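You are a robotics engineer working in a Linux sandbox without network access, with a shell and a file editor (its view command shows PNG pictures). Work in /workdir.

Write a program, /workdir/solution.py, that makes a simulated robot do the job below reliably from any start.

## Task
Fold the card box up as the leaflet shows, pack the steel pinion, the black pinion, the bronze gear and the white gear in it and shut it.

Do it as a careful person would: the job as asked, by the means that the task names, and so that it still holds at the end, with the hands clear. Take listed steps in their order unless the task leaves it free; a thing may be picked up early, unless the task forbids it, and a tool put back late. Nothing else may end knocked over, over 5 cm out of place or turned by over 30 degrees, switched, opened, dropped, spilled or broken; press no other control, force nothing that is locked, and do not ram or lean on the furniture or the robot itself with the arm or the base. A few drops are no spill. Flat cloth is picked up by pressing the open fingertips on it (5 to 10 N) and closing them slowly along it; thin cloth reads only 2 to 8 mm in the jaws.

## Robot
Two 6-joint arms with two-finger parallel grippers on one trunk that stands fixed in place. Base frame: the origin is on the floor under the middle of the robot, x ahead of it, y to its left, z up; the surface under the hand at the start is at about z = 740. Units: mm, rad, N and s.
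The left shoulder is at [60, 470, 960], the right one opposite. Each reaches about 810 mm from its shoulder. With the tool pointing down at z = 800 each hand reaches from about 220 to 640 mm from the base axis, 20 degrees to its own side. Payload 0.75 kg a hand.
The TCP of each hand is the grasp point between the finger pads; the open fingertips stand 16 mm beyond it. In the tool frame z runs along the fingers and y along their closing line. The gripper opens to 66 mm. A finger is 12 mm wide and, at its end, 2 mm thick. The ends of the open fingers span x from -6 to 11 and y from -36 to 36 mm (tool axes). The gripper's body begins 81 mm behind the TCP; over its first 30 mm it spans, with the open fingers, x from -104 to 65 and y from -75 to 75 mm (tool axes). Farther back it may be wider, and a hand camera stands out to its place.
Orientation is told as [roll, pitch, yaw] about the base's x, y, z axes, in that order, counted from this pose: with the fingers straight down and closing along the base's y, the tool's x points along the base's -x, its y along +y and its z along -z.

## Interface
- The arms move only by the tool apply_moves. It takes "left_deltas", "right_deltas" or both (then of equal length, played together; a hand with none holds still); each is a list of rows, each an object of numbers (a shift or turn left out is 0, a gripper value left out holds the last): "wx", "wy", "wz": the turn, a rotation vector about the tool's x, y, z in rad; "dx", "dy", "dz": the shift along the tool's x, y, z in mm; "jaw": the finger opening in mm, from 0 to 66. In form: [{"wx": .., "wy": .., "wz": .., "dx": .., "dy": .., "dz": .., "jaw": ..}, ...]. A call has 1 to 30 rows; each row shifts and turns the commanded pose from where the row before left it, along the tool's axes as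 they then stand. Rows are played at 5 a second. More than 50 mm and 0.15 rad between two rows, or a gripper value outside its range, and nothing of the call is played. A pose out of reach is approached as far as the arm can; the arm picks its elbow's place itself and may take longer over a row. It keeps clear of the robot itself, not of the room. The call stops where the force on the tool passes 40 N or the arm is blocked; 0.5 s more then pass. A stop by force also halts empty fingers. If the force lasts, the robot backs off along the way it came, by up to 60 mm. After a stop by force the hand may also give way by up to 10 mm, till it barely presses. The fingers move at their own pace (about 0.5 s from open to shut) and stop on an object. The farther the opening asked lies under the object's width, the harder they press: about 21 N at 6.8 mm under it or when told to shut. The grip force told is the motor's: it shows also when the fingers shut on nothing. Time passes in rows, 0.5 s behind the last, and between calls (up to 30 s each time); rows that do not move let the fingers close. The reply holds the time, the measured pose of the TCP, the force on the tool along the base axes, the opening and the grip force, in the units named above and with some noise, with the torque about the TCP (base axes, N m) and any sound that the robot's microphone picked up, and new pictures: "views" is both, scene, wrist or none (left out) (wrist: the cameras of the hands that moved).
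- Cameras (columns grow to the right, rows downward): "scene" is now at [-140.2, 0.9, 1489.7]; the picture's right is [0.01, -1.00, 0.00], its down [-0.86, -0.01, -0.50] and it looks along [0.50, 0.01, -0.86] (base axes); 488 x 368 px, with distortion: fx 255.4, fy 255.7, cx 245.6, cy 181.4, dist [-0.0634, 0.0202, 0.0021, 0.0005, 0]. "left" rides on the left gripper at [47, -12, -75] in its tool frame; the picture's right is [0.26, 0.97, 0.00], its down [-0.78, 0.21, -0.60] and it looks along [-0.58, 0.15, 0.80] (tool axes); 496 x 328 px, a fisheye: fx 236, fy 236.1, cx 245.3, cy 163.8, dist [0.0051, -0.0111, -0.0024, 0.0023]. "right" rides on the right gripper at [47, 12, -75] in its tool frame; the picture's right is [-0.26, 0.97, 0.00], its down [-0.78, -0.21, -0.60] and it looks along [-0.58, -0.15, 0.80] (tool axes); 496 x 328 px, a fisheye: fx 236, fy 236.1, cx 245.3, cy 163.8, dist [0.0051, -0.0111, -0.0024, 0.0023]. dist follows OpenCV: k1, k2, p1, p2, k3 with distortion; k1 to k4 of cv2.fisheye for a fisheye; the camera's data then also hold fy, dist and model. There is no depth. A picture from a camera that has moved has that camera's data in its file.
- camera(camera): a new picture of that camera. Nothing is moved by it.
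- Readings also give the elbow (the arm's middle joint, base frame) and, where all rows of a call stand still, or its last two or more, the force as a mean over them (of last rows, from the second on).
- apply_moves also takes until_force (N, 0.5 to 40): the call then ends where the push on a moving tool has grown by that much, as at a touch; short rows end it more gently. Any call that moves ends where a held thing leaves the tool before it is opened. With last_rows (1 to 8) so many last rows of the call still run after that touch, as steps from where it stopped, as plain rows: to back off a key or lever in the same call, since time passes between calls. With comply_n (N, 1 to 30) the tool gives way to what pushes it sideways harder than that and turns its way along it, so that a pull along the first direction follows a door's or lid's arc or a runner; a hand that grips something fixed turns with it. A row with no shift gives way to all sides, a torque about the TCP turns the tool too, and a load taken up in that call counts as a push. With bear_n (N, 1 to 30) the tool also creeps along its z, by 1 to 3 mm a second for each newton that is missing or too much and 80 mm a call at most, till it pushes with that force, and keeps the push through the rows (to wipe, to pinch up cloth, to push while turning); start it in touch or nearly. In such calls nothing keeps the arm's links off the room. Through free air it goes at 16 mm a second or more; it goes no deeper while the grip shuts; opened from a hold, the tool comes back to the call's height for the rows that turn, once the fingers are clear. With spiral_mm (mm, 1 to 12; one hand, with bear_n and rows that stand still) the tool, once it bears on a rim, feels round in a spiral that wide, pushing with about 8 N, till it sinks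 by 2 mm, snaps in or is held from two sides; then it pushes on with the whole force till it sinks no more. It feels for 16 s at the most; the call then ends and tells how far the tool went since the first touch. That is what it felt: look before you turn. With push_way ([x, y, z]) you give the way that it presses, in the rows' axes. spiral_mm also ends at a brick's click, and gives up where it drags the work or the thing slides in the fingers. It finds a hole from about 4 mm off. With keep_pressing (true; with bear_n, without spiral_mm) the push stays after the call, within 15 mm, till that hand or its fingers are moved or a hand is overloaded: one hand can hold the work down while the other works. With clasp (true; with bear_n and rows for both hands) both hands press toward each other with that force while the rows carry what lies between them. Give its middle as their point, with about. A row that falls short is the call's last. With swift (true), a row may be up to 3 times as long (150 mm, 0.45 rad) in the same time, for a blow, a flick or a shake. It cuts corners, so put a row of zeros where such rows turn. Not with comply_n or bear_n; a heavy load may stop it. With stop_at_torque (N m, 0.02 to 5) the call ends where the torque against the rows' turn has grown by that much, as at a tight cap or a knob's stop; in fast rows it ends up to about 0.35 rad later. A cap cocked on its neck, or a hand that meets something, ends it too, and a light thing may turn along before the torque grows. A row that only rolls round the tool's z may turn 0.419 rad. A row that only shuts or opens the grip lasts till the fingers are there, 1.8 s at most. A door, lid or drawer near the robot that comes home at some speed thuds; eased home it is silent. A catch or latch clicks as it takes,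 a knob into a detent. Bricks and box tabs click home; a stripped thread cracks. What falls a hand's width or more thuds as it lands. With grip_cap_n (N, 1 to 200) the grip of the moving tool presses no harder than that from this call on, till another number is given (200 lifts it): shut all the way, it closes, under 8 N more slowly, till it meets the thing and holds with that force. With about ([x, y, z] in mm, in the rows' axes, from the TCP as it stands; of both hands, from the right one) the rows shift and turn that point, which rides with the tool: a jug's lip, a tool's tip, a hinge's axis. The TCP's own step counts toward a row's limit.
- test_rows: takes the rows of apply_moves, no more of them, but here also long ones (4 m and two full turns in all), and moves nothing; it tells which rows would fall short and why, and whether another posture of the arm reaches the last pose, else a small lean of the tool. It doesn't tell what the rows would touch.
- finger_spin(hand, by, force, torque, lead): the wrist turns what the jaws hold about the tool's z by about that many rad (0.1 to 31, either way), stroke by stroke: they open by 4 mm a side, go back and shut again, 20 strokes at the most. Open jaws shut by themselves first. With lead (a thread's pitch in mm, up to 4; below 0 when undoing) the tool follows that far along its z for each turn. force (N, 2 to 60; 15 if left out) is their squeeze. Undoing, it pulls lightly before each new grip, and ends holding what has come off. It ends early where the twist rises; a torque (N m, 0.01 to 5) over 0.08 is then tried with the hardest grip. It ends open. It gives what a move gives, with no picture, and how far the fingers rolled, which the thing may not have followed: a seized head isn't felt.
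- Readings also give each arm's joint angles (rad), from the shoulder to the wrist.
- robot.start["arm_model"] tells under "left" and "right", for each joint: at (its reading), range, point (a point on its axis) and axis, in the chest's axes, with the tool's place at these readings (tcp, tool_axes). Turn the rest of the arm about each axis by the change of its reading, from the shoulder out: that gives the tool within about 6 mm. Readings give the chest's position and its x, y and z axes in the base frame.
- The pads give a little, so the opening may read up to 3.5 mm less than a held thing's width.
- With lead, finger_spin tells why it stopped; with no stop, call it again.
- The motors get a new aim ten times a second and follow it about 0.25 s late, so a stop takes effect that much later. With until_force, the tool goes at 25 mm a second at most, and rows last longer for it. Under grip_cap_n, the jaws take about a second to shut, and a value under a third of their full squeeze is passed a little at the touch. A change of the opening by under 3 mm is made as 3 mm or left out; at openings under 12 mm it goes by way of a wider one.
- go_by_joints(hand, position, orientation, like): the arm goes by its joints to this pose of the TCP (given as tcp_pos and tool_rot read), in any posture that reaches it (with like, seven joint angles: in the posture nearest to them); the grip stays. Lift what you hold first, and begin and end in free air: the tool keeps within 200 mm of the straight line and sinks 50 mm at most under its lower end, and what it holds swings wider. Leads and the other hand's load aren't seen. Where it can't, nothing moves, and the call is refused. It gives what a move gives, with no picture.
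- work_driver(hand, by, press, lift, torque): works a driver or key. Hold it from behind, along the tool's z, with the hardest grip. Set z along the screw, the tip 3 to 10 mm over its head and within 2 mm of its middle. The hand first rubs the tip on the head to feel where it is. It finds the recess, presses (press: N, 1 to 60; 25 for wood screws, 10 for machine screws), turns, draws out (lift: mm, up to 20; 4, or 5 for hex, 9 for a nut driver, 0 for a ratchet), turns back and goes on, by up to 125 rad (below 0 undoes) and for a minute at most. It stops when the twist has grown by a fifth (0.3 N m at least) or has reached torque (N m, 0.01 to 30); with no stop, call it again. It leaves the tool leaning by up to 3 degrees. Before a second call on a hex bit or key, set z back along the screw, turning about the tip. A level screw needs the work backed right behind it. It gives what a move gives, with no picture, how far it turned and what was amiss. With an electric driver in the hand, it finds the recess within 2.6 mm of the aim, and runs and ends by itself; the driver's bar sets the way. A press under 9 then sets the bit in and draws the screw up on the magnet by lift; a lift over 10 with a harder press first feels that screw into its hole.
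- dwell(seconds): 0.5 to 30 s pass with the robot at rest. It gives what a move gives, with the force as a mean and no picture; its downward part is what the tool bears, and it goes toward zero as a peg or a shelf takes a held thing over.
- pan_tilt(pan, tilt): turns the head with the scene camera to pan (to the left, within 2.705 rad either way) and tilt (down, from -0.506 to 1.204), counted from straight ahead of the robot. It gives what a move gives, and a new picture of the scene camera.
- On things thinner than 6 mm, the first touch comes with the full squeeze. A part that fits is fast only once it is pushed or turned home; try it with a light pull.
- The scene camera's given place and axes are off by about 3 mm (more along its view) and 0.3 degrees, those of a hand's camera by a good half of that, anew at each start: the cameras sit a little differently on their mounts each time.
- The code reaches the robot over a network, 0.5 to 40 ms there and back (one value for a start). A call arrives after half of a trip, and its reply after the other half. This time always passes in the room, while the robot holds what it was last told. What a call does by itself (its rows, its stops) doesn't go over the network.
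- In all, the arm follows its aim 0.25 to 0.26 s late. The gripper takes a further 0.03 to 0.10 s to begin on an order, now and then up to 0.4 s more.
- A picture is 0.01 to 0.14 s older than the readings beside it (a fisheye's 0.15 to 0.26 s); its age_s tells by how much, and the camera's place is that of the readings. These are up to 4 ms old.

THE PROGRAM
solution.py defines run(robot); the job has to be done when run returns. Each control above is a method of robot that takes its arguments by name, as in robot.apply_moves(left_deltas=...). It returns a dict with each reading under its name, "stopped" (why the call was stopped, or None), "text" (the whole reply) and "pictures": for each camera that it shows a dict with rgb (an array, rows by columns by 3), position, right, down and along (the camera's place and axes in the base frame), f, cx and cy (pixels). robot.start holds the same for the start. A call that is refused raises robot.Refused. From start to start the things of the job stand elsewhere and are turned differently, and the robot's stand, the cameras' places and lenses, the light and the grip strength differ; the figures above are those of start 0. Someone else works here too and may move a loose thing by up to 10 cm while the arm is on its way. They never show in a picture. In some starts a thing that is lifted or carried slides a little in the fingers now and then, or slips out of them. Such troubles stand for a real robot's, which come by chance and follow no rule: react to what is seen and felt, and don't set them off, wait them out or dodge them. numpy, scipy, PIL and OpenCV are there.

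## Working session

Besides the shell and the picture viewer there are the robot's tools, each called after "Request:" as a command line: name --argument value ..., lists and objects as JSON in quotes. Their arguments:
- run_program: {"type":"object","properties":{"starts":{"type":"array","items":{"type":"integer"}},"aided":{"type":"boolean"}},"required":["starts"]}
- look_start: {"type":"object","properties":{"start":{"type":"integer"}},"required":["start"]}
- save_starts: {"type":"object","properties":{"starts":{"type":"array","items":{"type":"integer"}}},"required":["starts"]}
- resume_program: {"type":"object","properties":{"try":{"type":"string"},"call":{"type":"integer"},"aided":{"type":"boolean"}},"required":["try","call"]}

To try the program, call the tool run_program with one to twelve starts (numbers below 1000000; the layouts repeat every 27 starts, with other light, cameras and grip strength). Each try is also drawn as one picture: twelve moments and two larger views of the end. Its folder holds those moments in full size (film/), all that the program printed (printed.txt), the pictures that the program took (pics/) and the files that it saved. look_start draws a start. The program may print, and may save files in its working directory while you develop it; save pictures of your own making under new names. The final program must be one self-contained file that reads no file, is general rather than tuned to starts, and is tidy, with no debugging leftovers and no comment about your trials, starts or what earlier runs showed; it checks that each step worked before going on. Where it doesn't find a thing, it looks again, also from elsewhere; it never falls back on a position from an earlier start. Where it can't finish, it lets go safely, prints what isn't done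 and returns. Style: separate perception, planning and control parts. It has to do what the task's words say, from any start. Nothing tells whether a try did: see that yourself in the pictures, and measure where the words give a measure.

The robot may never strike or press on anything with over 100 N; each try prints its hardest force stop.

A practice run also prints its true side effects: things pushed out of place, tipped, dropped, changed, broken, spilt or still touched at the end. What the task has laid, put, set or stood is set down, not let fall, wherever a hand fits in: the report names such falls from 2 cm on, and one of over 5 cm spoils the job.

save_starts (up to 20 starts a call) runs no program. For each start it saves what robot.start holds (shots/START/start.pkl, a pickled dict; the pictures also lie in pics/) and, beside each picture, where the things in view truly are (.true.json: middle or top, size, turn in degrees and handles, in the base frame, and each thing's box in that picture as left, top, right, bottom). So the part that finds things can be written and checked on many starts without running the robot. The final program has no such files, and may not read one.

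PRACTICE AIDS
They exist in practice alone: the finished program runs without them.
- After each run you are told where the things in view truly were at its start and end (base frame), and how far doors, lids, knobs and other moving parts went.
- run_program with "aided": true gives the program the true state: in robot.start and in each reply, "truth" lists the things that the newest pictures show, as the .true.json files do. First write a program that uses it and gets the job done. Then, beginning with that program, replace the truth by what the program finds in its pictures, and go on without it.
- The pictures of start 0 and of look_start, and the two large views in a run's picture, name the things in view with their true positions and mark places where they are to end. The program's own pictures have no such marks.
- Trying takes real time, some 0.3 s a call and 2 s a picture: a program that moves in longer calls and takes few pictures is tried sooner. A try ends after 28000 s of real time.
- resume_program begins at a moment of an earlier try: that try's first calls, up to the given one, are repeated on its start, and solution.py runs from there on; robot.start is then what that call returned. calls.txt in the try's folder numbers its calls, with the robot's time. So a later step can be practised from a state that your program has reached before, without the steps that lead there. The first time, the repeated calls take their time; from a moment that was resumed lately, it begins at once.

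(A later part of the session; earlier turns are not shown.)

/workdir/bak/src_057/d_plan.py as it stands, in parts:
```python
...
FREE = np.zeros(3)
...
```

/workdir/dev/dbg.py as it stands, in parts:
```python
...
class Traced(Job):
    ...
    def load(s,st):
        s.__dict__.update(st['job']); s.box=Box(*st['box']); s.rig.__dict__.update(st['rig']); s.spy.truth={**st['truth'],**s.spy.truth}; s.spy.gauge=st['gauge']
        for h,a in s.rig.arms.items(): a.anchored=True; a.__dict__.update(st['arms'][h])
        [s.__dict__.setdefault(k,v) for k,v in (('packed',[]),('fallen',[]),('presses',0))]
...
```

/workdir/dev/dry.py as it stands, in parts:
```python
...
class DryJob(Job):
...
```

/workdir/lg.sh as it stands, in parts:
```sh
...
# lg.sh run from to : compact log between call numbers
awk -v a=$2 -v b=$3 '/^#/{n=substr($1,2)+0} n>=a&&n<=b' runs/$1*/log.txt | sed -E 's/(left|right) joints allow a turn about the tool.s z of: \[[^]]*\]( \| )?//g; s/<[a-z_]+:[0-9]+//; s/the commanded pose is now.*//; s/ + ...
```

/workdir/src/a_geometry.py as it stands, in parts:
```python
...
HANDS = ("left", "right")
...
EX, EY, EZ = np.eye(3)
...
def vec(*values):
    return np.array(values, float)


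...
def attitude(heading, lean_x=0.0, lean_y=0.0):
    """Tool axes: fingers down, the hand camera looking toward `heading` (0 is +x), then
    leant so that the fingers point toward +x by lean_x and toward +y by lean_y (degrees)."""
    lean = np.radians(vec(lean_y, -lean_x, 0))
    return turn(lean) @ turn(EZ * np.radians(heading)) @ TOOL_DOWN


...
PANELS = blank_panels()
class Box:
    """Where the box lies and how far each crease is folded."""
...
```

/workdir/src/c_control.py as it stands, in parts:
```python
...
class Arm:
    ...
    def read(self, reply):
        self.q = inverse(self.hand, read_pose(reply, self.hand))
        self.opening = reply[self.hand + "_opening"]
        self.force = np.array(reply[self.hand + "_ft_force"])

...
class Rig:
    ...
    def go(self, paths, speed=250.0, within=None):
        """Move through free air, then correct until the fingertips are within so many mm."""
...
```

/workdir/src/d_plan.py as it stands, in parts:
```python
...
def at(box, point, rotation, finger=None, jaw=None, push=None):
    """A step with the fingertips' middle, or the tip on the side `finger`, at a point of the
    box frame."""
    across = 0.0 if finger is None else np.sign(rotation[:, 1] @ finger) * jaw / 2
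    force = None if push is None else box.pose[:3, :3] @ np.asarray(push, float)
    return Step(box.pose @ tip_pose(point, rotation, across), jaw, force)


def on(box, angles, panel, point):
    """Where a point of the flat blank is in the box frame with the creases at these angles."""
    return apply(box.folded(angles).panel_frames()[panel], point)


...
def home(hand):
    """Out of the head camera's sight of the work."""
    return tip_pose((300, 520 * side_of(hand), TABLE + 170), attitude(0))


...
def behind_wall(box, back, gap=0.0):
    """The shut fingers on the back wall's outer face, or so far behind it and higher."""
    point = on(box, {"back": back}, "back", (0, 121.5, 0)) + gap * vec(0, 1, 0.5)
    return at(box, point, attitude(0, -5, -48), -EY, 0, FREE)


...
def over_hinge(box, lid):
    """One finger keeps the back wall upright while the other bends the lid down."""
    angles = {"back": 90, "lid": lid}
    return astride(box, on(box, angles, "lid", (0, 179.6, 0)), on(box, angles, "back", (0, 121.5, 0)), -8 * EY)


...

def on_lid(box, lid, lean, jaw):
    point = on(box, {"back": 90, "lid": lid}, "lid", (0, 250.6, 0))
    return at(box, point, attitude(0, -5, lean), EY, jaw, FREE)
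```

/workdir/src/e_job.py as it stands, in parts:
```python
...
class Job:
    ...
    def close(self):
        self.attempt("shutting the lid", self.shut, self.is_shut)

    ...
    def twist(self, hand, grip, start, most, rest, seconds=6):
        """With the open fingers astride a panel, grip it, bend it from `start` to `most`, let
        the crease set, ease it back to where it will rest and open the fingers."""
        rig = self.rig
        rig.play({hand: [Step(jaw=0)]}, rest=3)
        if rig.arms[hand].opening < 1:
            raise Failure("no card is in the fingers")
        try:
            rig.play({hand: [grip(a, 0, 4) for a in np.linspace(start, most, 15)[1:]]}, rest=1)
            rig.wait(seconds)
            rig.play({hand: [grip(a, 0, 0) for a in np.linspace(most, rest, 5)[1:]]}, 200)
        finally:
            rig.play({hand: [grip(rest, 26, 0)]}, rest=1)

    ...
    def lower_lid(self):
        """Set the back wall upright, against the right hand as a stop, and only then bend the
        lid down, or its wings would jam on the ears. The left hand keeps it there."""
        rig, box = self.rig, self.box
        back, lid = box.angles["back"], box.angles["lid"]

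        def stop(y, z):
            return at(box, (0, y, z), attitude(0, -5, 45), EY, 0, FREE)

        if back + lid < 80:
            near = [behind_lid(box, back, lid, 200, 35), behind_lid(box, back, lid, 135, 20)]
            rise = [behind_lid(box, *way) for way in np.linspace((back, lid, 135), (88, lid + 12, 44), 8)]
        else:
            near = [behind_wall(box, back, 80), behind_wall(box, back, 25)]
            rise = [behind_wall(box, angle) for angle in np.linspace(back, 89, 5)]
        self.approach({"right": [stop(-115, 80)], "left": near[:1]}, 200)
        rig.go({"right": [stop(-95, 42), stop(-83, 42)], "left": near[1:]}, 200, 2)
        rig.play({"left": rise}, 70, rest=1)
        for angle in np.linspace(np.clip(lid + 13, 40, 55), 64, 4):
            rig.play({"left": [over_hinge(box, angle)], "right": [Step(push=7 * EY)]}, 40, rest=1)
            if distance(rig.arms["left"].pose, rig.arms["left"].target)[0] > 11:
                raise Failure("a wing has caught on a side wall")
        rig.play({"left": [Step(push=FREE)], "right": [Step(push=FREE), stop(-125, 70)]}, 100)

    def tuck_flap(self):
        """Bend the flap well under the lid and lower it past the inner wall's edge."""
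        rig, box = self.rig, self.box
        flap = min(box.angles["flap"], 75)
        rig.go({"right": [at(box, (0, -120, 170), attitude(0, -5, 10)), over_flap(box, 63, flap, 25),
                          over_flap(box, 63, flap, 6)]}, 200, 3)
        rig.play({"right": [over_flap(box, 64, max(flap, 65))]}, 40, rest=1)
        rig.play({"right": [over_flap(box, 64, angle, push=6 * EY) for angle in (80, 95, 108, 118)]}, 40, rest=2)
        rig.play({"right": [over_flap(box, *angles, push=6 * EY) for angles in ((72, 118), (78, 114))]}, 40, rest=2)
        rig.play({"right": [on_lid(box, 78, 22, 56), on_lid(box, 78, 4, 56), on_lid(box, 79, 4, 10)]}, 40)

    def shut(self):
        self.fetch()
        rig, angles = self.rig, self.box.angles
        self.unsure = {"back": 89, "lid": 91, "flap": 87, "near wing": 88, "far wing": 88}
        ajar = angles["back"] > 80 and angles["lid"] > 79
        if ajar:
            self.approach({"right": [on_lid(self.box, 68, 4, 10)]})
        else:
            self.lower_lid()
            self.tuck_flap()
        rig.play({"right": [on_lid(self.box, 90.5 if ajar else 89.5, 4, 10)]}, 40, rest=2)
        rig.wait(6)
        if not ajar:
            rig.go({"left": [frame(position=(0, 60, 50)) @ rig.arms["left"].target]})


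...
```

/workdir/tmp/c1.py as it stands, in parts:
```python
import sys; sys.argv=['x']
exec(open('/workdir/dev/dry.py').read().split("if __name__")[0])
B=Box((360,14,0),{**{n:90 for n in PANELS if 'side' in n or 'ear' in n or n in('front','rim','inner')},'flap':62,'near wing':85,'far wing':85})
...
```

```bash
cd /workdir && for d in runs/067_*; do echo "### $d"; awk '/shutting the lid/{f=1} f' $d/log.txt | grep -E "^#[0-9]+ (tuck_flap:16(59|6)|shut:)" | sed -E 's/<[a-z_]+:[0-9]+//; s/(st|bl|br|wh)\([^)]*\) ?//g' | cut -c1-150 | head -6; done
```

```text
### runs/067_start172
#554 tuck_flap:1659  R(-2,-53,106) e(-1,1,-0) F(11,16,-1) j56 Lid=66 
#555 tuck_flap:1660  R(-3,-39,101) e(-2,4,0) F(10,9,-2) j37 Bk=88 Lid=68 Fl=119 
#556 tuck_flap:1661  R(-3,-46,71) e(-1,5,1) F(1,1,5) j37 Lid=80 Fl=117 
#557 tuck_flap:1662  R(0,-41,78) e(3,2,0) F(-9,-14,1) j10 box(364,22,1,0) Lid=85 Fl=92 
#558 shut:1674  R(-2,-43,57) e(1,2,0) F(1,1,5) j10 Lid=92 Fl=88 
#559 shut:1675  L(-4,62,56) e(-1,6,-3) F(-3,4,-1) j53 R(-2,-43,57) e(1,2,0) F(6,8,1) j10  
### runs/067_start22
#557 tuck_flap:1659  R(-2,-54,104) e(-1,0,-2) F(12,16,-2) j57 Lid=65 
#558 tuck_flap:1660  R(-5,-40,100) e(-3,3,-0) F(10,10,-2) j37 box(356,10,-1,0) Bk=88 Lid=68 Fl=118 fB=90 
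#559 tuck_flap:1661  R(-5,-47,73) e(-3,4,4) F(1,-1,6) j37 Lid=78 Fl=114 
#560 tuck_flap:1662  R(-4,-44,78) e(0,-2,-0) F(-8,-13,2) j9 box(359,12,0,0) Lid=85 Fl=93 
#561 shut:1674  R(-5,-45,56) e(-1,-1,-1) F(1,2,4) j9 Lid=92 Fl=88 
#562 shut:1675  L(0,62,56) e(3,5,-2) F(0,3,-2) j53 R(-5,-45,56) e(-1,-1,-1) F(1,0,-0) j9  
### runs/067_start229
#581 tuck_flap:1659  R(-3,-54,104) e(-1,-1,-2) F(12,17,-1) j56  
#582 tuck_flap:1660  R(-4,-42,99) e(-2,1,-1) F(9,7,-3) j38 Bk=86 Lid=75 Fl=117 
#583 tuck_flap:1661  R(-5,-47,71) e(-3,3,2) F(2,0,5) j38 Lid=81 Fl=112 
#584 tuck_flap:1662  R(5,-62,74) e(10,-17,-4) F(-9,-27,4) j12 box(361,25,1,0) Lid=86 Fl=92 
#585 shut:1674  R(-4,-50,54) e(1,-4,-3) F(2,1,4) j10 Bk=88 Lid=93 Fl=87 fW=88 nW=88 
#586 shut:1675  L(-5,62,51) e(0,6,-7) F(-2,4,-3) j54 R(-3,-47,57) e(2,-1,0) F(-8,-11,-1) j10  
### runs/067_start30
#558 tuck_flap:1659  R(-4,-51,104) e(-2,0,-2) F(11,16,-1) j56  
#559 tuck_flap:1660  R(-6,-41,97) e(-2,-2,-3) F(9,6,-1) j38 Bk=86 Lid=76 Fl=118 
#560 tuck_flap:1661  R(-6,-50,66) e(-2,-1,-3) F(3,-3,6) j37 Lid=88 Fl=111 nW=88 
#561 tuck_flap:1662  R(-7,-42,75) e(-2,-3,-3) F(-11,-15,1) j9 box(350,14,1,0) Lid=86 Fl=92 
#562 shut:1674  R(-8,-43,55) e(-2,-1,-1) F(2,3,4) j9 Bk=88 Lid=92 Fl=88 
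#563 shut:1675  L(-2,64,51) e(2,4,-8) F(1,2,-2) j54 R(-8,-44,56) e(-3,-2,-1) F(-7,-7,-1) j9  
### runs/067_start32
#571 tuck_flap:1659  R(0,-52,106) e(1,0,1) F(12,16,-2) j56  
#572 tuck_flap:1660  R(-1,-38,100) e(0,3,-0) F(11,9,-1) j37 Bk=87 Lid=72 Fl=124 
#573 tuck_flap:1661  R(-1,-44,71) e(0,5,1) F(3,0,6) j37 Lid=81 Fl=117 
#574 tuck_flap:1662  R(1,-60,71) e(10,-17,-7) F(-15,-33,2) j13 box(373,32,3,0) Lid=88 Fl=91 
#575 shut:1674  R(1,-58,52) e(11,-11,-5) F(6,0,10) j10 Lid=95 Fl=85 fW=88 
#576 shut:1675  L(-5,63,53) e(2,8,-6) F(-3,9,-0) j53 R(0,-56,52) e(11,-9,-5) F(12,7,4) j10  
### runs/067_start41
#528 tuck_flap:1659  R(-2,-53,103) e(-1,-1,-3) F(12,17,-0) j56 Lid=65 
#529 tuck_flap:1660  R(-3,-39,98) e(-1,2,-2) F(10,9,-2) j37 Bk=87 Lid=69 Fl=118 
#530 tuck_flap:1661  R(-3,-47,69) e(-2,3,-1) F(3,-1,5) j37 Lid=82 Fl=112 
#531 tuck_flap:1662  R(6,-61,73) e(10,-17,-5) F(-12,-30,3) j13 box(364,18,1,0) Lid=86 Fl=91 
#532 shut:1674  R(-4,-49,54) e(0,-3,-3) F(1,0,5) j10 Lid=93 Fl=87 nW=88 
#533 shut:1675  L(-5,63,55) e(-2,6,-3) F(2,2,-2) j53 R(-4,-48,54) e(0,-3,-3) F(-5,-8,-2) j10 box(363,17,2,0) Bk=90 
### runs/067_start47
#536 tuck_flap:1659  R(-1,-54,104) e(-1,-1,-2) F(11,17,-1) j56 Lid=65 
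#537 tuck_flap:1660  R(-4,-39,99) e(-4,3,-1) F(11,10,-2) j37 Bk=85 Lid=71 Fl=111 
#538 tuck_flap:1661  R(-3,-49,68) e(-4,3,-1) F(1,0,5) j37 box(353,15,-1,0) Bk=87 Lid=82 Fl=107 
#539 tuck_flap:1662  R(1,-62,73) e(5,-14,-5) F(-11,-29,4) j12 box(358,20,0,0) Lid=86 Fl=92 
#540 shut:1674  R(-6,-50,55) e(-1,-1,-2) F(0,1,4) j9 Lid=93 Fl=87 nW=88 
#541 shut:1675  L(1,62,55) e(3,7,-3) F(-1,6,-1) j53 R(-5,-47,54) e(-2,0,-2) F(4,5,-0) j9 box(357,17,0,0) Bk=88 
### runs/067_start51
#554 tuck_flap:1659  R(0,-51,105) e(-1,0,-1) F(10,15,-0) j57 Lid=65 
#555 tuck_flap:1660  R(-1,-38,101) e(-2,2,1) F(9,8,-3) j37 Bk=89 Lid=68 Fl=122 
#556 tuck_flap:1661  R(-2,-45,71) e(-2,4,2) F(1,0,4) j37 Lid=80 Fl=118 
#557 tuck_flap:1662  R(6,-60,73) e(10,-17,-4) F(-10,-30,3) j13 box(365,12,0,0) Bk=87 Lid=86 Fl=91 
#558 shut:1674  R(6,-62,53) e(10,-16,-4) F(3,-8,5) j12 Lid=94 Fl=86 fW=89 nW=88 
#559 shut:1675  L(-1,64,54) e(3,8,-4) F(-4,11,1) j53 R(6,-61,53) e(10,-16,-4) F(-4,-17,-1) j12  
### runs/067_start55
#545 tuck_flap:1659  R(-1,-52,106) e(-1,-1,0) F(8,11,-2) j57 Lid=64 
#546 tuck_flap:1660  R(-3,-38,102) e(-3,3,2) F(10,8,-3) j37 Fl=120 
#547 tuck_flap:1661  R(-3,-47,73) e(-3,2,4) F(2,-1,5) j38 Lid=77 Fl=115 
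#548 tuck_flap:1662  R(-1,-57,80) e(6,-15,2) F(-14,-30,8) j18 box(361,10,2,0) Bk=87 Lid=83 Fl=105 
#549 shut:1674  R(-8,-46,58) e(0,-3,1) F(3,2,4) j10 Rim=91 In=88 Bk=90 Lid=89 Fl=91 
#550 shut:1675  L(-4,63,56) e(2,4,-3) F(4,2,-2) j54 R(-8,-45,58) e(0,-3,1) F(2,0,0) j10 
### runs/067_start63
#584 tuck_flap:1659  R(0,-52,104) e(-1,1,-2) F(12,16,-2) j56  
#585 tuck_flap:1660  R(-2,-48,100) e(2,-2,-0) F(9,2,1) j38 box(365,19,0,0) Bk=86 Lid=78 Fl=77 
#586 tuck_flap:1661  R(-1,-52,102) e(7,5,33) F(-5,-5,-1) j37 box(368,23,1,0) Fl=72 nW=89 stopped in row 9 (right hand): the force on the tool passed i
### runs/067_start77
#544 tuck_flap:1659  R(-2,-54,104) e(0,-1,-2) F(10,15,-2) j57 Lid=66 
#545 tuck_flap:1660  R(-3,-40,100) e(-1,2,0) F(11,8,-3) j37 Fl=121 
#546 tuck_flap:1661  R(-3,-48,70) e(-1,3,1) F(3,0,4) j37 Bk=89 Lid=80 Fl=114 
#547 tuck_flap:1662  R(6,-60,75) e(11,-17,-3) F(-12,-30,2) j14 box(365,9,1,0) Bk=87 Lid=86 Fl=92 
#548 shut:1674  R(-3,-46,55) e(2,-2,-1) F(4,3,5) j9 Bk=89 Lid=92 Fl=88 fW=89 nW=88 
#549 shut:1675  L(-3,63,54) e(1,5,-4) F(0,4,-2) j54 R(-3,-46,55) e(2,-2,-1) F(5,4,-1) j9  
### runs/067_start8
#587 tuck_flap:1659  R(-3,-54,103) e(-2,-2,-3) F(10,13,-2) j57  
#588 tuck_flap:1660  R(-4,-40,98) e(-3,1,-2) F(10,8,-1) j37 Bk=88 Lid=70 Fl=119 
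#589 tuck_flap:1661  R(-4,-47,70) e(-3,3,0) F(2,1,5) j38 Lid=80 Fl=112 
#590 tuck_flap:1662  R(5,-62,74) e(10,-17,-4) F(-12,-30,4) j12 box(366,19,0,0) Lid=86 Fl=92 
#591 shut:1674  R(4,-64,52) e(10,-16,-5) F(4,-10,6) j12 Lid=94 Fl=86 nW=88 
#592 shut:1675  L(-1,62,54) e(4,9,-4) F(-6,14,3) j54 R(5,-64,52) e(10,-16,-5) F(-1,-15,1) j12  
```

```bash
cd /workdir && for s in 22 51 77 8 41; do echo "### $s"; awk '/folding the far wing/{f=1} /folding the flap/{f=0} f' runs/067_start$s/log.txt | grep -E "twist|fold_wing|!!|LOOK" | sed -E 's/<[a-z_]+:[0-9]+//; s/(st|bl|br|wh)\([^)]*\) ?//g' | grep -v "approach\|hold:" | cut -c1-210 | head -12; done
```

```text
### 22
#434 fold_wing:1608  L(116,208,107) e(1,-1,0) F(-11,3,3) j50  
#435 twist:1465  L(117,208,107) e(1,-1,0) F(-1,2,3) j2  
#436 twist:1469  L(51,180,136) e(-4,0,-1) F(7,-7,-3) j2 Lid=5 Fl=-28 fW=147 
#437 twist:1469  L(50,183,134) e(-3,1,-1) F(7,-6,-3) j2 Lid=3 Fl=-33 fW=152 
#438 twist:1470  L(49,182,135) e(-3,0,-0) F(1,1,2) j2 R(-3,4,5) e(-1,-1,0) F(1,1,25) j0 Lid=2 
#439 twist:1470 dwell L(49,183,135) e(-3,0,-1) F(-1,0,0) j2 R(-3,4,5) e(-1,-1,0) F(3,2,25) j0  
#440 twist:1471  L(53,177,138) e(-29,0,-5) F(10,-4,2) j2 box(356,10,0,0) Lid=11 Fl=-16 fW=142 stopped in row 6 (left hand): the arm was blocked; the commanded pose is now the measured one
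#441 twist:1473  L(78,175,143) e(-3,-2,-0) F(-8,2,1) j26 Lid=1 fW=91 
!!  stopped in row 6 (left hand): the arm was blocked; the commanded pose is now the measured one
   LOOK (361,11,-0.6) err(0.8,-0.6,-0.3) Fr=87 Rim=90 In=90 Bk=38 Lid=1 Fl=-17 fS=90 fW=92 fB=89 fF=82[-7?] nS=89 nW=89 nB=87 nF=82[-7?] 
### 51
#441 fold_wing:1608  L(111,217,102) e(2,2,-4) F(-11,3,4) j49  
#442 fold_wing:1608  L(110,215,105) e(0,0,-0) F(13,-2,-5) j49  
#443 twist:1465  L(111,214,105) e(0,-1,-1) F(12,-2,-0) j2  
#444 twist:1469  L(48,180,139) e(-3,0,-1) F(8,-6,-2) j2 Lid=3 Fl=-29 fW=147 
#445 twist:1469  L(47,184,136) e(-2,1,-2) F(8,-5,-1) j2 Lid=1 Fl=-35 fW=151 
#446 twist:1470  L(47,184,136) e(-2,2,-2) F(-2,2,-0) j2 R(-4,7,6) e(-1,-1,-0) F(6,8,25) j0  
#447 twist:1470 dwell L(46,184,136) e(-2,1,-2) F(-1,0,1) j2 R(-5,7,6) e(-2,-2,-0) F(4,4,25) j0 box(360,9,-1,0) 
#448 twist:1471  L(50,180,140) e(-25,-1,-4) F(10,-5,1) j2 Lid=5 Fl=-1 fW=139 stopped in row 6 (left hand): the arm was blocked; the commanded pose is now the measured one
#449 twist:1473  L(71,178,144) e(-5,-2,-0) F(-11,4,-0) j26 fW=91 
!!  stopped in row 6 (left hand): the arm was blocked; the commanded pose is now the measured one
   LOOK (359,10,-0.9) err(1.5,0.3,0.7) Fr=87 Rim=90 In=90 Bk=38 Lid=2 Fl=-6[-4] fS=92 fW=93 fB=90[+3?] fF=82[-8?] nS=88 nW=89 nB=87 nF=85[-5?] 
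### 77
#436 fold_wing:1608  L(108,201,115) e(-3,-1,-3) F(-12,5,3) j50  
#437 fold_wing:1608  L(111,202,116) e(-1,0,-2) F(-13,3,1) j50  
#438 twist:1465  L(111,202,117) e(-1,0,-1) F(-13,1,2) j2  
#439 twist:1469  L(48,184,133) e(-3,-2,-1) F(10,-7,-2) j2 Lid=10 Fl=-28 fW=146 
#440 twist:1469  L(47,187,131) e(-3,-1,-1) F(8,-6,-3) j2 Lid=8 Fl=-34 fW=151 
#441 twist:1470  L(47,187,131) e(-3,-1,-1) F(1,1,3) j2 R(-5,6,6) e(-1,-1,-0) F(6,7,24) j0  
#442 twist:1470 dwell L(46,188,130) e(-3,-1,-2) F(0,1,0) j2 R(-5,6,6) e(-1,-2,-0) F(3,4,25) j0  
#443 twist:1471  L(49,185,131) e(-29,8,-12) F(8,-1,4) j2 box(360,2,0,0) Lid=19 Fl=-8 fW=142 stopped in row 6 (left hand): the arm was blocked; the commanded pose is now the measured one
#444 twist:1473  L(74,173,145) e(-4,-4,1) F(-11,5,-1) j26 Bk=35 fW=90 
!!  stopped in row 6 (left hand): the arm was blocked; the commanded pose is now the measured one
   LOOK (360,7,-0.3) err(-1.1,0.1,-0.5) Fr=87 Rim=89 In=90 Bk=34 Lid=9 Fl=-23[-20] fS=92 fW=96[+5] fB=89 fF=82[-7?] nS=89 nW=89 nB=87 nF=87 
### 8
#451 fold_wing:1608  L(114,211,106) e(0,1,0) F(-11,3,3) j49  
#452 twist:1465  L(115,211,106) e(1,1,-1) F(-13,3,3) j2  
#453 twist:1469  L(49,181,136) e(-3,0,-0) F(8,-6,-3) j2 Lid=5 Fl=-28 fW=146 
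#454 twist:1469  L(47,184,134) e(-3,1,-1) F(9,-6,-4) j2 Lid=4 Fl=-35 fW=151 
#455 twist:1470  L(47,184,135) e(-2,1,-0) F(-2,0,-2) j2 R(1,6,5) e(0,-1,-0) F(3,6,26) j0  
#456 twist:1470 dwell L(47,184,135) e(-2,0,0) F(-2,-2,-1) j2 R(1,5,5) e(0,-1,-0) F(3,6,25) j0 Lid=1 
#457 twist:1471  L(78,182,141) e(-1,5,-1) F(-14,8,1) j2 Fl=-19 fW=90 
#458 twist:1473  L(80,181,142) e(1,3,-1) F(-12,4,0) j26  
#459 fold_wing:1610  L(80,250,214) e(0,2,1) F(0,0,-7) j26  
   LOOK (363,12,-0.7) err(0.8,-0.7,-1.0) Fr=88 Rim=90 In=90 Bk=39 Fl=-18 fS=91 fW=91 fB=89 fF=83[-6?] nS=89 nW=89 nB=87 nF=83[-7?] 
### 41
#419 fold_wing:1608  L(108,211,106) e(-3,0,-1) F(-10,2,3) j49  
#420 twist:1465  L(109,211,106) e(-2,0,-1) F(-10,2,3) j2 Bk=38 
#421 twist:1469  L(48,183,133) e(-3,0,-2) F(10,-9,-5) j2 Lid=6 Fl=-29 fW=147 
#422 twist:1469  L(46,186,131) e(-3,2,-2) F(9,-8,-5) j2 Lid=3 Fl=-35 fW=151 
#423 twist:1470  L(46,186,132) e(-2,1,-2) F(2,-3,-1) j2 R(-3,5,5) e(-1,0,-0) F(0,2,26) j0 Lid=2 
#424 twist:1470 dwell L(46,186,131) e(-3,1,-2) F(2,-3,-3) j2 R(-3,5,5) e(-1,-1,-0) F(1,4,27) j0  
#425 twist:1471  L(75,183,139) e(-2,4,-3) F(-12,6,1) j2 Lid=-5 fW=89 
#426 twist:1473  L(76,183,138) e(-2,5,-3) F(-5,2,-1) j26 Lid=-1 
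#427 fold_wing:1610  L(77,250,212) e(-1,1,-1) F(0,0,-6) j26 Bk=41 Fl=-19 
   LOOK (364,11,-0.4) err(0.3,-0.8,0.1) Fr=89 Rim=90 In=90 Bk=38 Lid=2 Fl=-18 fS=92 fW=90 fB=88 fF=83[-6?] nS=88 nW=89 nB=87 nF=87[-3?] 
```

```bash
cd /workdir && for s in 8 172; do echo "### $s"; grep -B9 -A1 "no gear is in" runs/067_start$s/log.txt | sed -E 's/<[a-z_]+:[0-9]+//' | cut -c1-200; done
```

```text
### 8
#518 look:1172 pic scene  
   LOOK (363,12,-0.2) err(0.6,-0.4,-0.5) Fr=87 Rim=89 In=90 Bk=33 Lid=1 Fl=63 fS=91 fW=91 fB=89 fF=83[-7?] nS=89 nW=89 nB=87 nF=83[-7?] 
== 518 t1021 packing the gears
#519 pick:1271  L(201,446,74) e(-1,2,-1) F(-14,0,1) j66  
#520 pick:1271 pic left  
#521 pick:1276  L(201,444,15) e(-1,0,-1) F(3,1,4) j56 st(580,398,749,0) 
#522 pick:1277  L(201,443,14) e(-1,0,-2) F(4,0,4) j31  
#523 pick:1278  L(197,443,6) e(-5,0,-7) F(-5,0,2) j31  
#524 pick:1279  L(196,443,6) e(-1,0,-0) F(10,1,-4) j0  
!!  no gear is in the fingers
#525 let_go:1224  L(196,443,6) e(-1,0,0) F(4,0,-5) j0  
### 172
   LOOK (364,16,0.1) err(0.3,0.6,0.2) Fr=89 Rim=90 In=90 Bk=34 Lid=5 Fl=62 fS=90 fW=91 fB=88 fF=83[-7?] nS=89 nW=89 nB=87 nF=87 
== 513 t1011 packing the gears
#514 pick:1271  L(134,495,76) e(-3,0,0) F(-10,-2,1) j66  
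#515 pick:1271 pic left  
#516 pick:1276  L(132,495,17) e(-5,1,1) F(2,1,4) j56 br(552,512,749,0) 
#517 pick:1276  L(136,495,16) e(-1,0,0) F(-9,0,4) j56  
#518 pick:1277  L(137,495,16) e(0,1,-0) F(-9,-1,3) j31  
#519 pick:1278  L(134,494,9) e(-3,0,-3) F(-1,0,3) j31  
#520 pick:1279  L(134,494,9) e(0,0,0) F(4,0,-4) j0  
!!  no gear is in the fingers
#521 let_go:1224  L(135,494,11) e(1,0,1) F(-2,0,-6) j0  
```

```bash
cd /workdir && cat dev/dry.py && python dev/dry.py 2>&1 | tail -60 | cut -c1-170
```

```text
# offline kinematic dry run: python3 dev/dry.py [filter] [x y yaw]
import sys,glob,pickle,functools
exec(''.join(open(f).read() for f in sorted(glob.glob('/workdir/src/*.py')))); exec(open('/workdir/dev/dbg.py').read())
DRY=True; STATE=None; hand_cloud=functools.lru_cache(None)(hand_cloud)
ONLY=sys.argv[1] if len(sys.argv)>1 else ''
def arm_cloud(h,q,jaw):
    T=forward(h,q); C=hand_cloud(round(jaw/4)*4); P=apply(T,C); w=T[:3,3]-200*T[:3,2]
    r=turn(EZ*-side_of(h)*q[0])@turn(EY*q[1]); e=shoulder(h)+r@vec(59.5,0,300)
    u=unit(e-w); a=unit(np.cross(u,EZ)); b=np.cross(u,a); s=np.arange(0,300,15)[:,None,None]; t=(np.arange(8)*np.pi/4)[None,:,None]
    F=(w+u*s+32*(a*np.cos(t)+b*np.sin(t))).reshape(-1,3)
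    return np.vstack([P,F]),np.r_[C[:,2],np.full(len(F),-300)]
def panel_gap(box,P):
    out={}; Fr=box.panel_frames()
    for n,(_,_,_,o) in PANELS.items():
        L=apply(np.linalg.inv(box.pose@Fr[n]),P); o=np.array(o); lo,hi=np.r_[o.min(0),0],np.r_[o.max(0),CARD]
        out[n]=np.linalg.norm(np.maximum(0,np.maximum(lo-L,L-hi)),axis=1)
    return out
class DryRig(Rig):
    def __init__(s):
        super().__init__(type('R',(),dict(start=pickle.load(open('/workdir/shots/0/start.pkl','rb')),n=0))()); s.time=0; s.calls=0
        for a in s.arms.values():
            def aim_for(q,push,a=a,f=a.aim_for):
                r=f(q,push); a.q=q.copy(); a.trace=getattr(a,'trace',[])+[q.copy()]; return r
            a.aim_for=aim_for
    def _send(s,rows):
        n=max(len(getattr(s.arms[h],'trace',[])) for h in rows); m=len(next(iter(rows.values()))); s.time+=m/5+0.6; s.calls+=1
        log=[{h:((a.trace[k],rows[h][min(m-1,k*m//n)]['jaw']) if h in rows else (a.q,a.jaw)) for h,a in s.arms.items()} for k in range(n)]
        for h in rows:
            if not all(0<=r['jaw']<=66 for r in rows[h]) or len(rows[h])>30: print('BAD ROWS',len(rows[h]),max(r['jaw'] for r in rows[h]))
        for a in s.arms.values(): a.trace=[]; a.opening=max(a.jaw,20 if s.gear else 0)
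        s.reply=dict(stopped=None,text='')
        f=sys._getframe(1); o=[]
        while f:
            if isinstance(f.f_locals.get('self'),Job) and f.f_code.co_name not in('attempt','do','fold','<lambda>'): o.append('%s:%d'%(f.f_code.co_name,f.f_lineno))
            f=f.f_back
        if o and o[0].startswith(('twist','slide_tray')):
            for h in rows: s.arms[h].opening=max(s.arms[h].opening,3.5)
        if ONLY not in s.job.doing: return
        box=s.job.shown or s.job.box
        hh=pl=tb=999; reach=0; near={}; q4=[9,0]; roll=0; leaf=0
        for row in log:
            C={h:arm_cloud(h,*row[h]) for h in HANDS}
            hh=min(hh,cKDTree(C['left'][0]).query(C['right'][0],distance_upper_bound=60)[0].min())
            for h in rows:
                P,z=C[h]
                pl=min(pl,np.maximum(P[:,0]-165,P[:,2]-845).min()); tb=min(tb,P[z<-30,2].min()-740); q=row[h][0]
                T=forward(h,q); reach=max(reach,stretch(h,T)); q4=[min(q4[0],q[4]),max(q4[1],q[4])]; roll=max(roll,abs(q[3]),abs(q[5])); leaf=max(leaf,P[:,0].max())
                for n,d in panel_gap(box,P).items():
                    for part,m in (('t',z>-20),('B',z<=-20)):
                        if d[m].min()<(4 if part=='t' else 10): k=h[0]+part+':'+SHORT.get(n,n); near[k]=min(near.get(k,99),d[m].min())
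        bad=[t for t,c in (('hands %.0f'%hh,hh<25),('plate %.0f'%pl,pl<15),('table %.0f'%tb,tb<12),('reach %.0f'%reach,reach>585),('q4 %.2f-%.2f'%tuple(q4),q4[0]<.4 or q4[1]>2.1),('roll %.2f'%roll,roll>2.8),('xmax %.0f'%leaf,leaf>620)) if c]
        if bad or near: print('  ','<'.join(o[:2]),' '.join(bad),'|',' '.join('%s=%.0f'%kv for kv in near.items()))
    gear=False
    def wait(s,t,**k): s.time+=t
    def anchor(s,h): pass
    def turn_head(s,*a): pass
    def picture(s,n,path=None):
        if path: s.play({n:path},300,rest=3)
class DryJob(Job):
    def __init__(s): 
        Job.__init__(s,type('R',(),dict(start=pickle.load(open('/workdir/shots/0/start.pkl','rb'))))()); s.spy=type('S',(),dict(log=lambda *a:0))(); s.rig=DryRig(); s.rig.job=s; s.shown=None
    def attempt(s,name,action,done,*a):
        outer=s.doing; s.doing=name; s.unsure={}; print(name,'t %.0f calls %d'%(s.rig.time,s.rig.calls))
        try: action()
        except Failure as e: print('FAILURE',e)
        s.shown=s.box.folded(s.unsure); s.let_go(); s.look(s.unsure); s.shown=None; s.doing=outer
    def look(s,unsure=None):
        s.box=s.box.folded(unsure or {})
        if any('side' in n or 'ear' in n for n in unsure or {}): s.inspect((0,70*(1 if s.box.place[1]>0 else -1),0))
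        elif max((unsure or {}).get('front',0),(unsure or {}).get('lid',0))>80: s.inspect((60,-80,50),25)
    def clear_gears(s): pass
    def approach(s,p,v=250): s.rig.go(p,v)
if __name__=='__main__':
    J=DryJob(); J.box=Box((float(sys.argv[2]),float(sys.argv[3]),np.radians(float(sys.argv[4]))) if len(sys.argv)>2 else (381,28,0))
    J.doing='survey'; J.rig.go({h:[home(h)] for h in HANDS})
    for h in HANDS:
        for p in survey_poses(h,J.box): J.rig.go({h:[p]},300)
        J.rig.go({h:[home(h)]},300)
    J.fold()
    for g in ((540,400),(500,-420),(540,330),(550,-330)):
        g=vec(*g); find_gears=lambda v,b:[g]; J.loose_gears=lambda v:([],[g]); J.rig.gear=True; J.packed=getattr(J,'packed',[])
        J.attempt("packing",J.pack_one,None)
    J.rig.gear=False; J.close(); print('t %.0f calls %d'%(J.rig.time,J.rig.calls))
   roll_front:1534<lock_front:1542 hands 24 | rB:Rim=0 rt:In=1 rB:In=0 rt:Rim=0 rt:Fr=0 rB:Fr=2
   let_go:1224  | rt:Rim=3
   let_go:1224  | lt:floor=2 lB:fB=0 lB:nB=0
raising the back wall t 581 calls 226
   slide_tray:1563<raise_back:1581  | rt:Fr=0 rt:Rim=0 rt:In=0
   slide_tray:1568<raise_back:1581  | rt:In=0 rt:Fr=0 rt:Rim=0 rt:fF=0
   raise_back:1593  | rt:Fr=0 rt:Rim=0 rt:In=0
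   raise_back:1595  | rt:Fr=0 rt:Rim=0 rt:In=0
   let_go:1224  | rt:Fr=0 rt:Rim=0 rt:In=0
folding the near wing t 624 calls 241
   hold:1213<fold_wing:1607  | rt:floor=2
   hold:1214<fold_wing:1607  | rt:floor=2
   twist:1465<fold_wing:1609  | lt:nW=0 lB:nW=9
   twist:1469<fold_wing:1609  | lt:nW=0 lB:nW=9 lB:Fl=0 lB:Lid=6 lt:Lid=4 lt:Fl=3
   twist:1469<fold_wing:1609  | lt:Lid=0 lB:Lid=3 lt:Fl=0 lB:Fl=0
   twist:1471<fold_wing:1609  | lB:Lid=7 lB:Fl=0
   let_go:1224  | rt:floor=2
folding the far wing t 681 calls 258
   hold:1213<fold_wing:1607  | rt:floor=2
   hold:1214<fold_wing:1607  | rt:floor=2
   twist:1465<fold_wing:1609  | lt:fW=0 lB:fW=9
   twist:1469<fold_wing:1609 q4 0.37-1.13 | lt:fW=0 lB:fW=9 lB:Fl=0 lB:Lid=4 lt:Lid=2 lt:Fl=1
   twist:1469<fold_wing:1609 q4 0.33-0.33 roll 2.80 | lt:Lid=0 lB:Lid=2 lt:Fl=0 lB:Fl=0
   twist:1471<fold_wing:1609 q4 0.39-0.91 | lt:Lid=3 lB:Lid=5 lt:Fl=3 lB:Fl=0
   let_go:1224  | rt:floor=2
folding the flap t 731 calls 273
   hold:1213<fold_flap:1617  | rt:floor=2
   hold:1214<fold_flap:1617  | rt:floor=2
   twist:1465<fold_flap:1619  | lt:Fl=0
   twist:1469<fold_flap:1619  | lt:Fl=0 lt:Lid=0 lB:nW=0 lB:Lid=5 lB:Fl=6
   twist:1469<fold_flap:1619  | lt:Lid=0 lB:Lid=0 lt:Fl=0 lB:Fl=3 lB:nW=0
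   twist:1471<fold_flap:1619  | lt:Lid=0 lB:Lid=6 lt:Fl=0 lB:Fl=7 lB:nW=0
   twist:1473<fold_flap:1619  | lt:Fl=0
   let_go:1224  | rt:floor=2
packing t 773 calls 288
   put:1296<carry:1302  | lB:fB=7
packing t 796 calls 299
   put:1296<carry:1302  | rB:In=10
packing t 819 calls 310
   put:1296<carry:1302  | lB:nS=5
packing t 843 calls 321
   pick:1271<pack_one:1355 xmax 624 | 
   pick:1276<pack_one:1355 xmax 624 | 
   pick:1277<pack_one:1355 xmax 624 | 
   pick:1278<pack_one:1355 xmax 624 | 
   pick:1279<pack_one:1355 xmax 624 | 
   put:1292<carry:1302 xmax 624 | 
   put:1296<carry:1302  | rB:In=10 rB:nS=5
shutting the lid t 866 calls 332
   lower_lid:1645<shut:1672  | rt:Fr=0 rt:Rim=4
   lower_lid:1646<shut:1672  | lt:Lid=0 lt:Fl=0 lB:Fl=0 lB:Lid=0 lB:fW=0
   lower_lid:1648<shut:1672  | lt:Lid=0 lB:Lid=0 lB:Fl=0 lB:fW=0 rt:Fr=0 rt:Rim=4 lB:Bk=9
   lower_lid:1648<shut:1672  | lB:Bk=10 lB:Lid=0 lB:Fl=0 lB:fW=0 rt:Fr=0 rt:Rim=4
   lower_lid:1648<shut:1672  | lB:Lid=0 lB:Fl=0 lB:fW=0 rt:Fr=0 rt:Rim=4
   lower_lid:1648<shut:1672  | lB:Lid=0 lB:Fl=0 lB:fW=0 rt:Fr=0 rt:Rim=4
   lower_lid:1651<shut:1672  | lB:Lid=0 lB:Fl=0 lB:fW=0 rt:Fr=0 rt:Rim=4
   tuck_flap:1662<shut:1673  | rt:Rim=1 rt:In=2 rt:Fr=3
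   shut:1677<close:1095  | lB:Lid=0 lB:Fl=0 lB:fW=1
   let_go:1224<close:1095  | rt:Lid=0
t 926 calls 353
```

```bash
cd /workdir && cat > tmp/r1.py <<'E'
import sys
sys.argv=['x','zzz']
src=open('/workdir/dev/dry.py').read().replace("        for a in s.arms.values(): a.trace=[];","""        for h in rows:
            a=s.arms[h]; tr=np.array([getattr(a,'lastq',a.trace[0])]+a.trace); a.lastq=tr[-1]; d=np.abs(np.diff(tr,axis=0)).max(0)*n/m
            f=sys._getframe(1); o=[]
            while f:
                if isinstance(f.f_locals.get('self'),Job) and f.f_code.co_name not in('attempt','do','fold','<lambda>'): o.append('%s:%d'%(f.f_code.co_name,f.f_lineno))
                f=f.f_back
            if d.max()>0.17: print('   FAST',h,'<'.join(o[:2]),' '.join('%.2f'%x for x in d),'q4min %.2f'%tr[:,4].min())
        for a in s.arms.values(): a.trace=[];""")
exec(src)
E
python tmp/r1.py | cut -c1-140 | grep -v "^packing\|^folding\|^rais\|^lock" | sort -k4 | uniq | head -50
```

```text
   FAST left twist:1469<fold_wing:1609 0.01 0.01 0.04 0.17 0.03 0.26 q4min 0.33
   FAST left twist:1469<fold_wing:1609 0.02 0.02 0.05 0.13 0.06 0.22 q4min 0.37
   FAST left twist:1471<fold_wing:1609 0.02 0.03 0.05 0.18 0.07 0.29 q4min 0.33
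   FAST left fold_ears:1487 0.02 0.06 0.02 0.02 0.08 0.17 q4min 0.96
   FAST right fold_ears:1487 0.02 0.06 0.02 0.02 0.08 0.17 q4min 0.96
   FAST left twist:1469<fold_wing:1609 0.03 0.04 0.05 0.10 0.07 0.20 q4min 0.45
   FAST left  0.07 0.03 0.05 0.08 0.05 0.22 q4min 0.65
   FAST right  0.01 0.04 0.07 0.09 0.08 0.18 q4min 0.70
   FAST right  0.05 0.05 0.09 0.06 0.06 0.18 q4min 0.84
   FAST left fold_flap:1618 0.05 0.12 0.07 0.20 0.04 0.23 q4min 1.09
   FAST right tuck_flap:1657<shut:1673 0.05 0.12 0.18 0.26 0.16 0.30 q4min 0.72
   FAST right set_down:1379<pry:1396 0.05 0.12 0.19 0.01 0.05 0.06 q4min 1.09
   FAST left let_go:1226<bring:1238 0.07 0.05 0.04 0.04 0.06 0.19 q4min 0.83
   FAST left  0.03 0.07 0.13 0.09 0.11 0.20 q4min 0.77
   FAST right let_go:1226<bring:1238 0.08 0.05 0.04 0.04 0.06 0.20 q4min 0.80
   FAST left let_go:1226<bring:1238 0.08 0.05 0.05 0.03 0.06 0.19 q4min 0.90
   FAST left  0.08 0.08 0.17 0.09 0.12 0.16 q4min 1.11
   FAST right let_go:1226<bring:1238 0.09 0.05 0.06 0.04 0.05 0.21 q4min 0.86
   FAST right drag:1249<bring:1237 0.09 0.06 0.08 0.03 0.00 0.18 q4min 1.06
   FAST right drag:1249<bring:1237 0.09 0.06 0.09 0.03 0.01 0.17 q4min 1.09
   FAST left let_go:1226<bring:1238 0.10 0.05 0.07 0.04 0.05 0.21 q4min 0.87
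   FAST left let_go:1226 0.10 0.07 0.06 0.06 0.06 0.19 q4min 0.54
   FAST left let_go:1226<bring:1238 0.11 0.06 0.07 0.04 0.05 0.22 q4min 0.85
   FAST left let_go:1226 0.11 0.07 0.07 0.05 0.05 0.21 q4min 0.53
   FAST left let_go:1226 0.11 0.07 0.08 0.05 0.05 0.21 q4min 0.54
   FAST left let_go:1226 0.11 0.07 0.10 0.04 0.05 0.20 q4min 0.61
   FAST right let_go:1226 0.11 0.07 0.10 0.04 0.05 0.20 q4min 0.61
   FAST left let_go:1226 0.11 0.08 0.12 0.04 0.04 0.19 q4min 0.65
   FAST right let_go:1226<bring:1238 0.12 0.07 0.10 0.04 0.05 0.23 q4min 0.93
   FAST right let_go:1226 0.12 0.07 0.11 0.04 0.05 0.20 q4min 0.60
   FAST left inspect:1163 0.12 0.10 0.17 0.03 0.07 0.12 q4min 1.09
   FAST left inspect:1163<close:1095 0.12 0.10 0.17 0.03 0.07 0.12 q4min 1.09
   FAST left inspect:1163 0.12 0.10 0.17 0.03 0.08 0.12 q4min 1.09
   FAST left fold_wing:1608 0.12 0.14 0.05 0.27 0.15 0.22 q4min 0.49
   FAST right let_go:1226<bring:1238 0.13 0.09 0.13 0.03 0.05 0.24 q4min 1.04
   FAST right let_go:1226 0.13 0.12 0.20 0.01 0.09 0.23 q4min 1.04
   FAST left inspect:1162 0.13 0.12 0.20 0.03 0.09 0.13 q4min 1.09
   FAST right let_go:1226 0.14 0.11 0.17 0.01 0.07 0.14 q4min 1.04
   FAST left inspect:1162 0.14 0.12 0.19 0.03 0.08 0.14 q4min 1.09
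   FAST left inspect:1162<close:1095 0.14 0.12 0.19 0.03 0.08 0.14 q4min 1.09
   FAST right inspect:1162 0.16 0.10 0.15 0.05 0.06 0.18 q4min 0.86
t 926 calls 353
shutting the lid t 866 calls 332
```

```bash
cd /workdir && cat > tmp/r2.py <<'E'
import pickle,numpy as np,glob,re
np.set_printoptions(precision=2,suppress=True,linewidth=200)
for d in sorted(glob.glob('runs/067_*')):
    J=pickle.load(open(d+'/joints.pkl','rb'))
    L=[j for j in J if j['hand']=='left' and j['where'].startswith(('twist:1470','twist:1471')) and 'fold_wing' in j['where'] and j['name']=='apply_moves'][-2:]
    print(d[-9:],'hold q',L[0]['q'],'cmd',L[0]['cmd'][3:],'after',L[1]['q'][3:],L[1]['rows'])
E
python tmp/r2.py; grep -n "blocked" runs/067_start22/calls.txt | head; sed -n '440,442p' runs/067_start22/calls.txt | cut -c1-600
```

```text
_start172 hold q [ 0.54  0.13  2.17  0.8   0.37 -2.7 ] cmd [ 0.81  0.36 -2.72] after [ 0.56  0.94 -1.44] 12
7_start22 hold q [ 0.53  0.13  2.17  0.87  0.38 -2.73] cmd [ 0.88  0.37 -2.76] after [ 0.51  0.56 -2.21] 11
_start229 hold q [ 0.55  0.12  2.21  0.84  0.32 -2.75] cmd [ 0.84  0.32 -2.78] after [ 0.55  0.9  -1.46] 9
7_start30 hold q [ 0.55  0.15  2.19  0.86  0.33 -2.76] cmd [ 0.85  0.34 -2.79] after [ 0.55  0.91 -1.46] 11
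7_start32 hold q [ 0.5   0.14  2.19  0.91  0.36 -2.77] cmd [ 0.9   0.36 -2.79] after [ 0.6   0.93 -1.46] 10
7_start41 hold q [ 0.55  0.15  2.16  0.8   0.37 -2.73] cmd [ 0.79  0.36 -2.75] after [ 0.58  0.94 -1.51] 12
7_start47 hold q [ 0.56  0.14  2.16  0.79  0.39 -2.75] cmd [ 0.77  0.38 -2.74] after [ 0.57  0.95 -1.53] 12
7_start51 hold q [ 0.57  0.14  2.16  0.79  0.35 -2.66] cmd [ 0.8   0.34 -2.68] after [ 0.42  0.56 -2.08] 11
7_start55 hold q [ 0.54  0.13  2.2   0.88  0.34 -2.77] cmd [ 0.89  0.34 -2.8 ] after [ 0.6   0.92 -1.48] 10
7_start63 hold q [ 0.55  0.14  2.18  0.86  0.31 -2.8 ] cmd [ 0.86  0.31 -2.82] after [ 0.55  0.89 -1.48] 9
7_start77 hold q [ 0.58  0.15  2.17  0.81  0.33 -2.67] cmd [ 0.79  0.33 -2.68] after [ 0.42  0.5  -2.13] 11
67_start8 hold q [ 0.54  0.14  2.16  0.86  0.39 -2.7 ] cmd [ 0.87  0.38 -2.73] after [ 0.65  0.95 -1.49] 11
440 876.8 s apply_moves
441 879.3 s apply_moves
442 880.5 s apply_moves
```

```bash
cd /workdir && python - <<'E'
import re
def sub(f,a,b):
    s=open(f).read(); assert s.count(a)==1,(f,a,s.count(a)); open(f,'w').write(s.replace(a,b))
j='src/e_job.py'; p='src/d_plan.py'
sub(j,"np.linspace(most, rest, 5)[1:]]}, 200)","np.linspace(most, rest, 9)[1:]]})")
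sub(j,"""            rise = [behind_wall(box, angle) for angle in np.linspace(back, 89, 5)]
""","""            rise = [behind_wall(box, angle) for angle in np.linspace(back, 88, 5)] + [over_hinge(box, min(lid, 55) - 4)]
""")
sub(j,"np.linspace(np.clip(lid + 13, 40, 55), 64, 4)","np.linspace(np.clip(lid + 6, 40, 55), 59, 4)")
sub(j,"""[on_lid(box, 78, 22, 56), on_lid(box, 78, 4, 56), on_lid(box, 79, 4, 10)]}, 40)""","""[on_lid(box, 78, 22), on_lid(box, 82)]}, 40)""")
sub(j,"""[on_lid(self.box, 68, 4, 10)]""","""[on_lid(self.box, 68)]""")
sub(j,"""on_lid(self.box, 90.5 if ajar else 89.5, 4, 10)""","""on_lid(self.box, 90.5 if ajar else 90)""")
sub(p,'''def on_lid(box, lid, lean, jaw):
    point = on(box, {"back": 90, "lid": lid}, "lid", (0, 250.6, 0))
    return at(box, point, attitude(0, -5, lean), EY, jaw, FREE)''','''def on_lid(box, lid, lean=4):
    """One finger on the lid, the other clear of the front wall."""
    point = on(box, {"back": 90, "lid": lid}, "lid", (0, 250.6, 0))
    return at(box, point, attitude(0, -5, lean), EY, 62, FREE)''')
sub(p,'''    """The shut fingers on the back wall's outer face, or so far behind it and higher."""
    point = on(box, {"back": back}, "back", (0, 121.5, 0)) + gap * vec(0, 1, 0.5)
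    return at(box, point, attitude(0, -5, -48), -EY, 0, FREE)''','''    """The shut fingers at the top of the back wall's outer face, or so far behind it and higher."""
    point = on(box, {"back": back}, "back", (0, 132, 0)) + gap * vec(0, 1, 0.5)
    return at(box, point, attitude(0, -5, -np.interp(back, (45, 90), (48, 57))), -EY, 0, FREE)''')
E
cat > tmp/r3.py <<'E'
import sys
sys.argv=['x','shut']
src=open('/workdir/dev/dry.py').read().split("if __name__")[0]
exec(src)
base={n:88 for n in PANELS if n!='floor'}
for b,l in ((34,5),(46,44),(46,36),(50,50),(44,28),(60,60),(85,85)):
    J=DryJob(); J.box=Box((360,14,0),{**base,'back':b,'lid':l,'flap':64}); J.doing='x'; J.rig.go({h:[home(h)] for h in HANDS}); print('---',b,l); J.close()
E
python tmp/r3.py | grep -v "^shutting" | sed -E 's/ (lB|lt|rt|rB):(Lid|Fl|fW|nW|Fr|Rim)=[0-9]+//g' | grep -v "| *$" | cut -c1-150;  python tmp/r3.py | grep -E "^---|FAIL|hands|q4|roll|table|reach|plate" | cut -c1-130
```

```text
--- 34 5
   tuck_flap:1663<shut:1674  | rt:In=1
--- 46 44
   lower_lid:1647<shut:1673  | lt:Bk=0 lB:Bk=8
   lower_lid:1649<shut:1673  | lt:Bk=4 lB:Bk=9
   tuck_flap:1663<shut:1674  | rt:In=1
--- 46 36
   lower_lid:1647<shut:1673  | lt:Bk=0 lB:Bk=6
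   lower_lid:1649<shut:1673  | lt:Bk=1 lB:Bk=7
   lower_lid:1649<shut:1673  | lB:Bk=10
   tuck_flap:1663<shut:1674  | rt:In=1
--- 50 50
   lower_lid:1647<shut:1673  | lt:Bk=0
   lower_lid:1649<shut:1673  | lt:Bk=4
   tuck_flap:1663<shut:1674  | rt:In=1
--- 44 28
   lower_lid:1647<shut:1673  | lt:Bk=4 lB:Bk=10
   lower_lid:1649<shut:1673  | lB:Bk=8
   lower_lid:1649<shut:1673  | lB:Bk=9
   tuck_flap:1663<shut:1674  | rt:In=1
--- 60 60
   lower_lid:1647<shut:1673  | lt:Bk=0
   lower_lid:1649<shut:1673  | lt:Bk=0
   lower_lid:1649<shut:1673  | lt:Bk=0
   lower_lid:1649<shut:1673  | lt:Bk=1
   lower_lid:1649<shut:1673  | lt:Bk=1
   lower_lid:1652<shut:1673  | lt:Bk=1
   tuck_flap:1663<shut:1674  | rt:In=1
--- 85 85
--- 34 5
--- 46 44
--- 46 36
--- 50 50
--- 44 28
--- 60 60
--- 85 85
```

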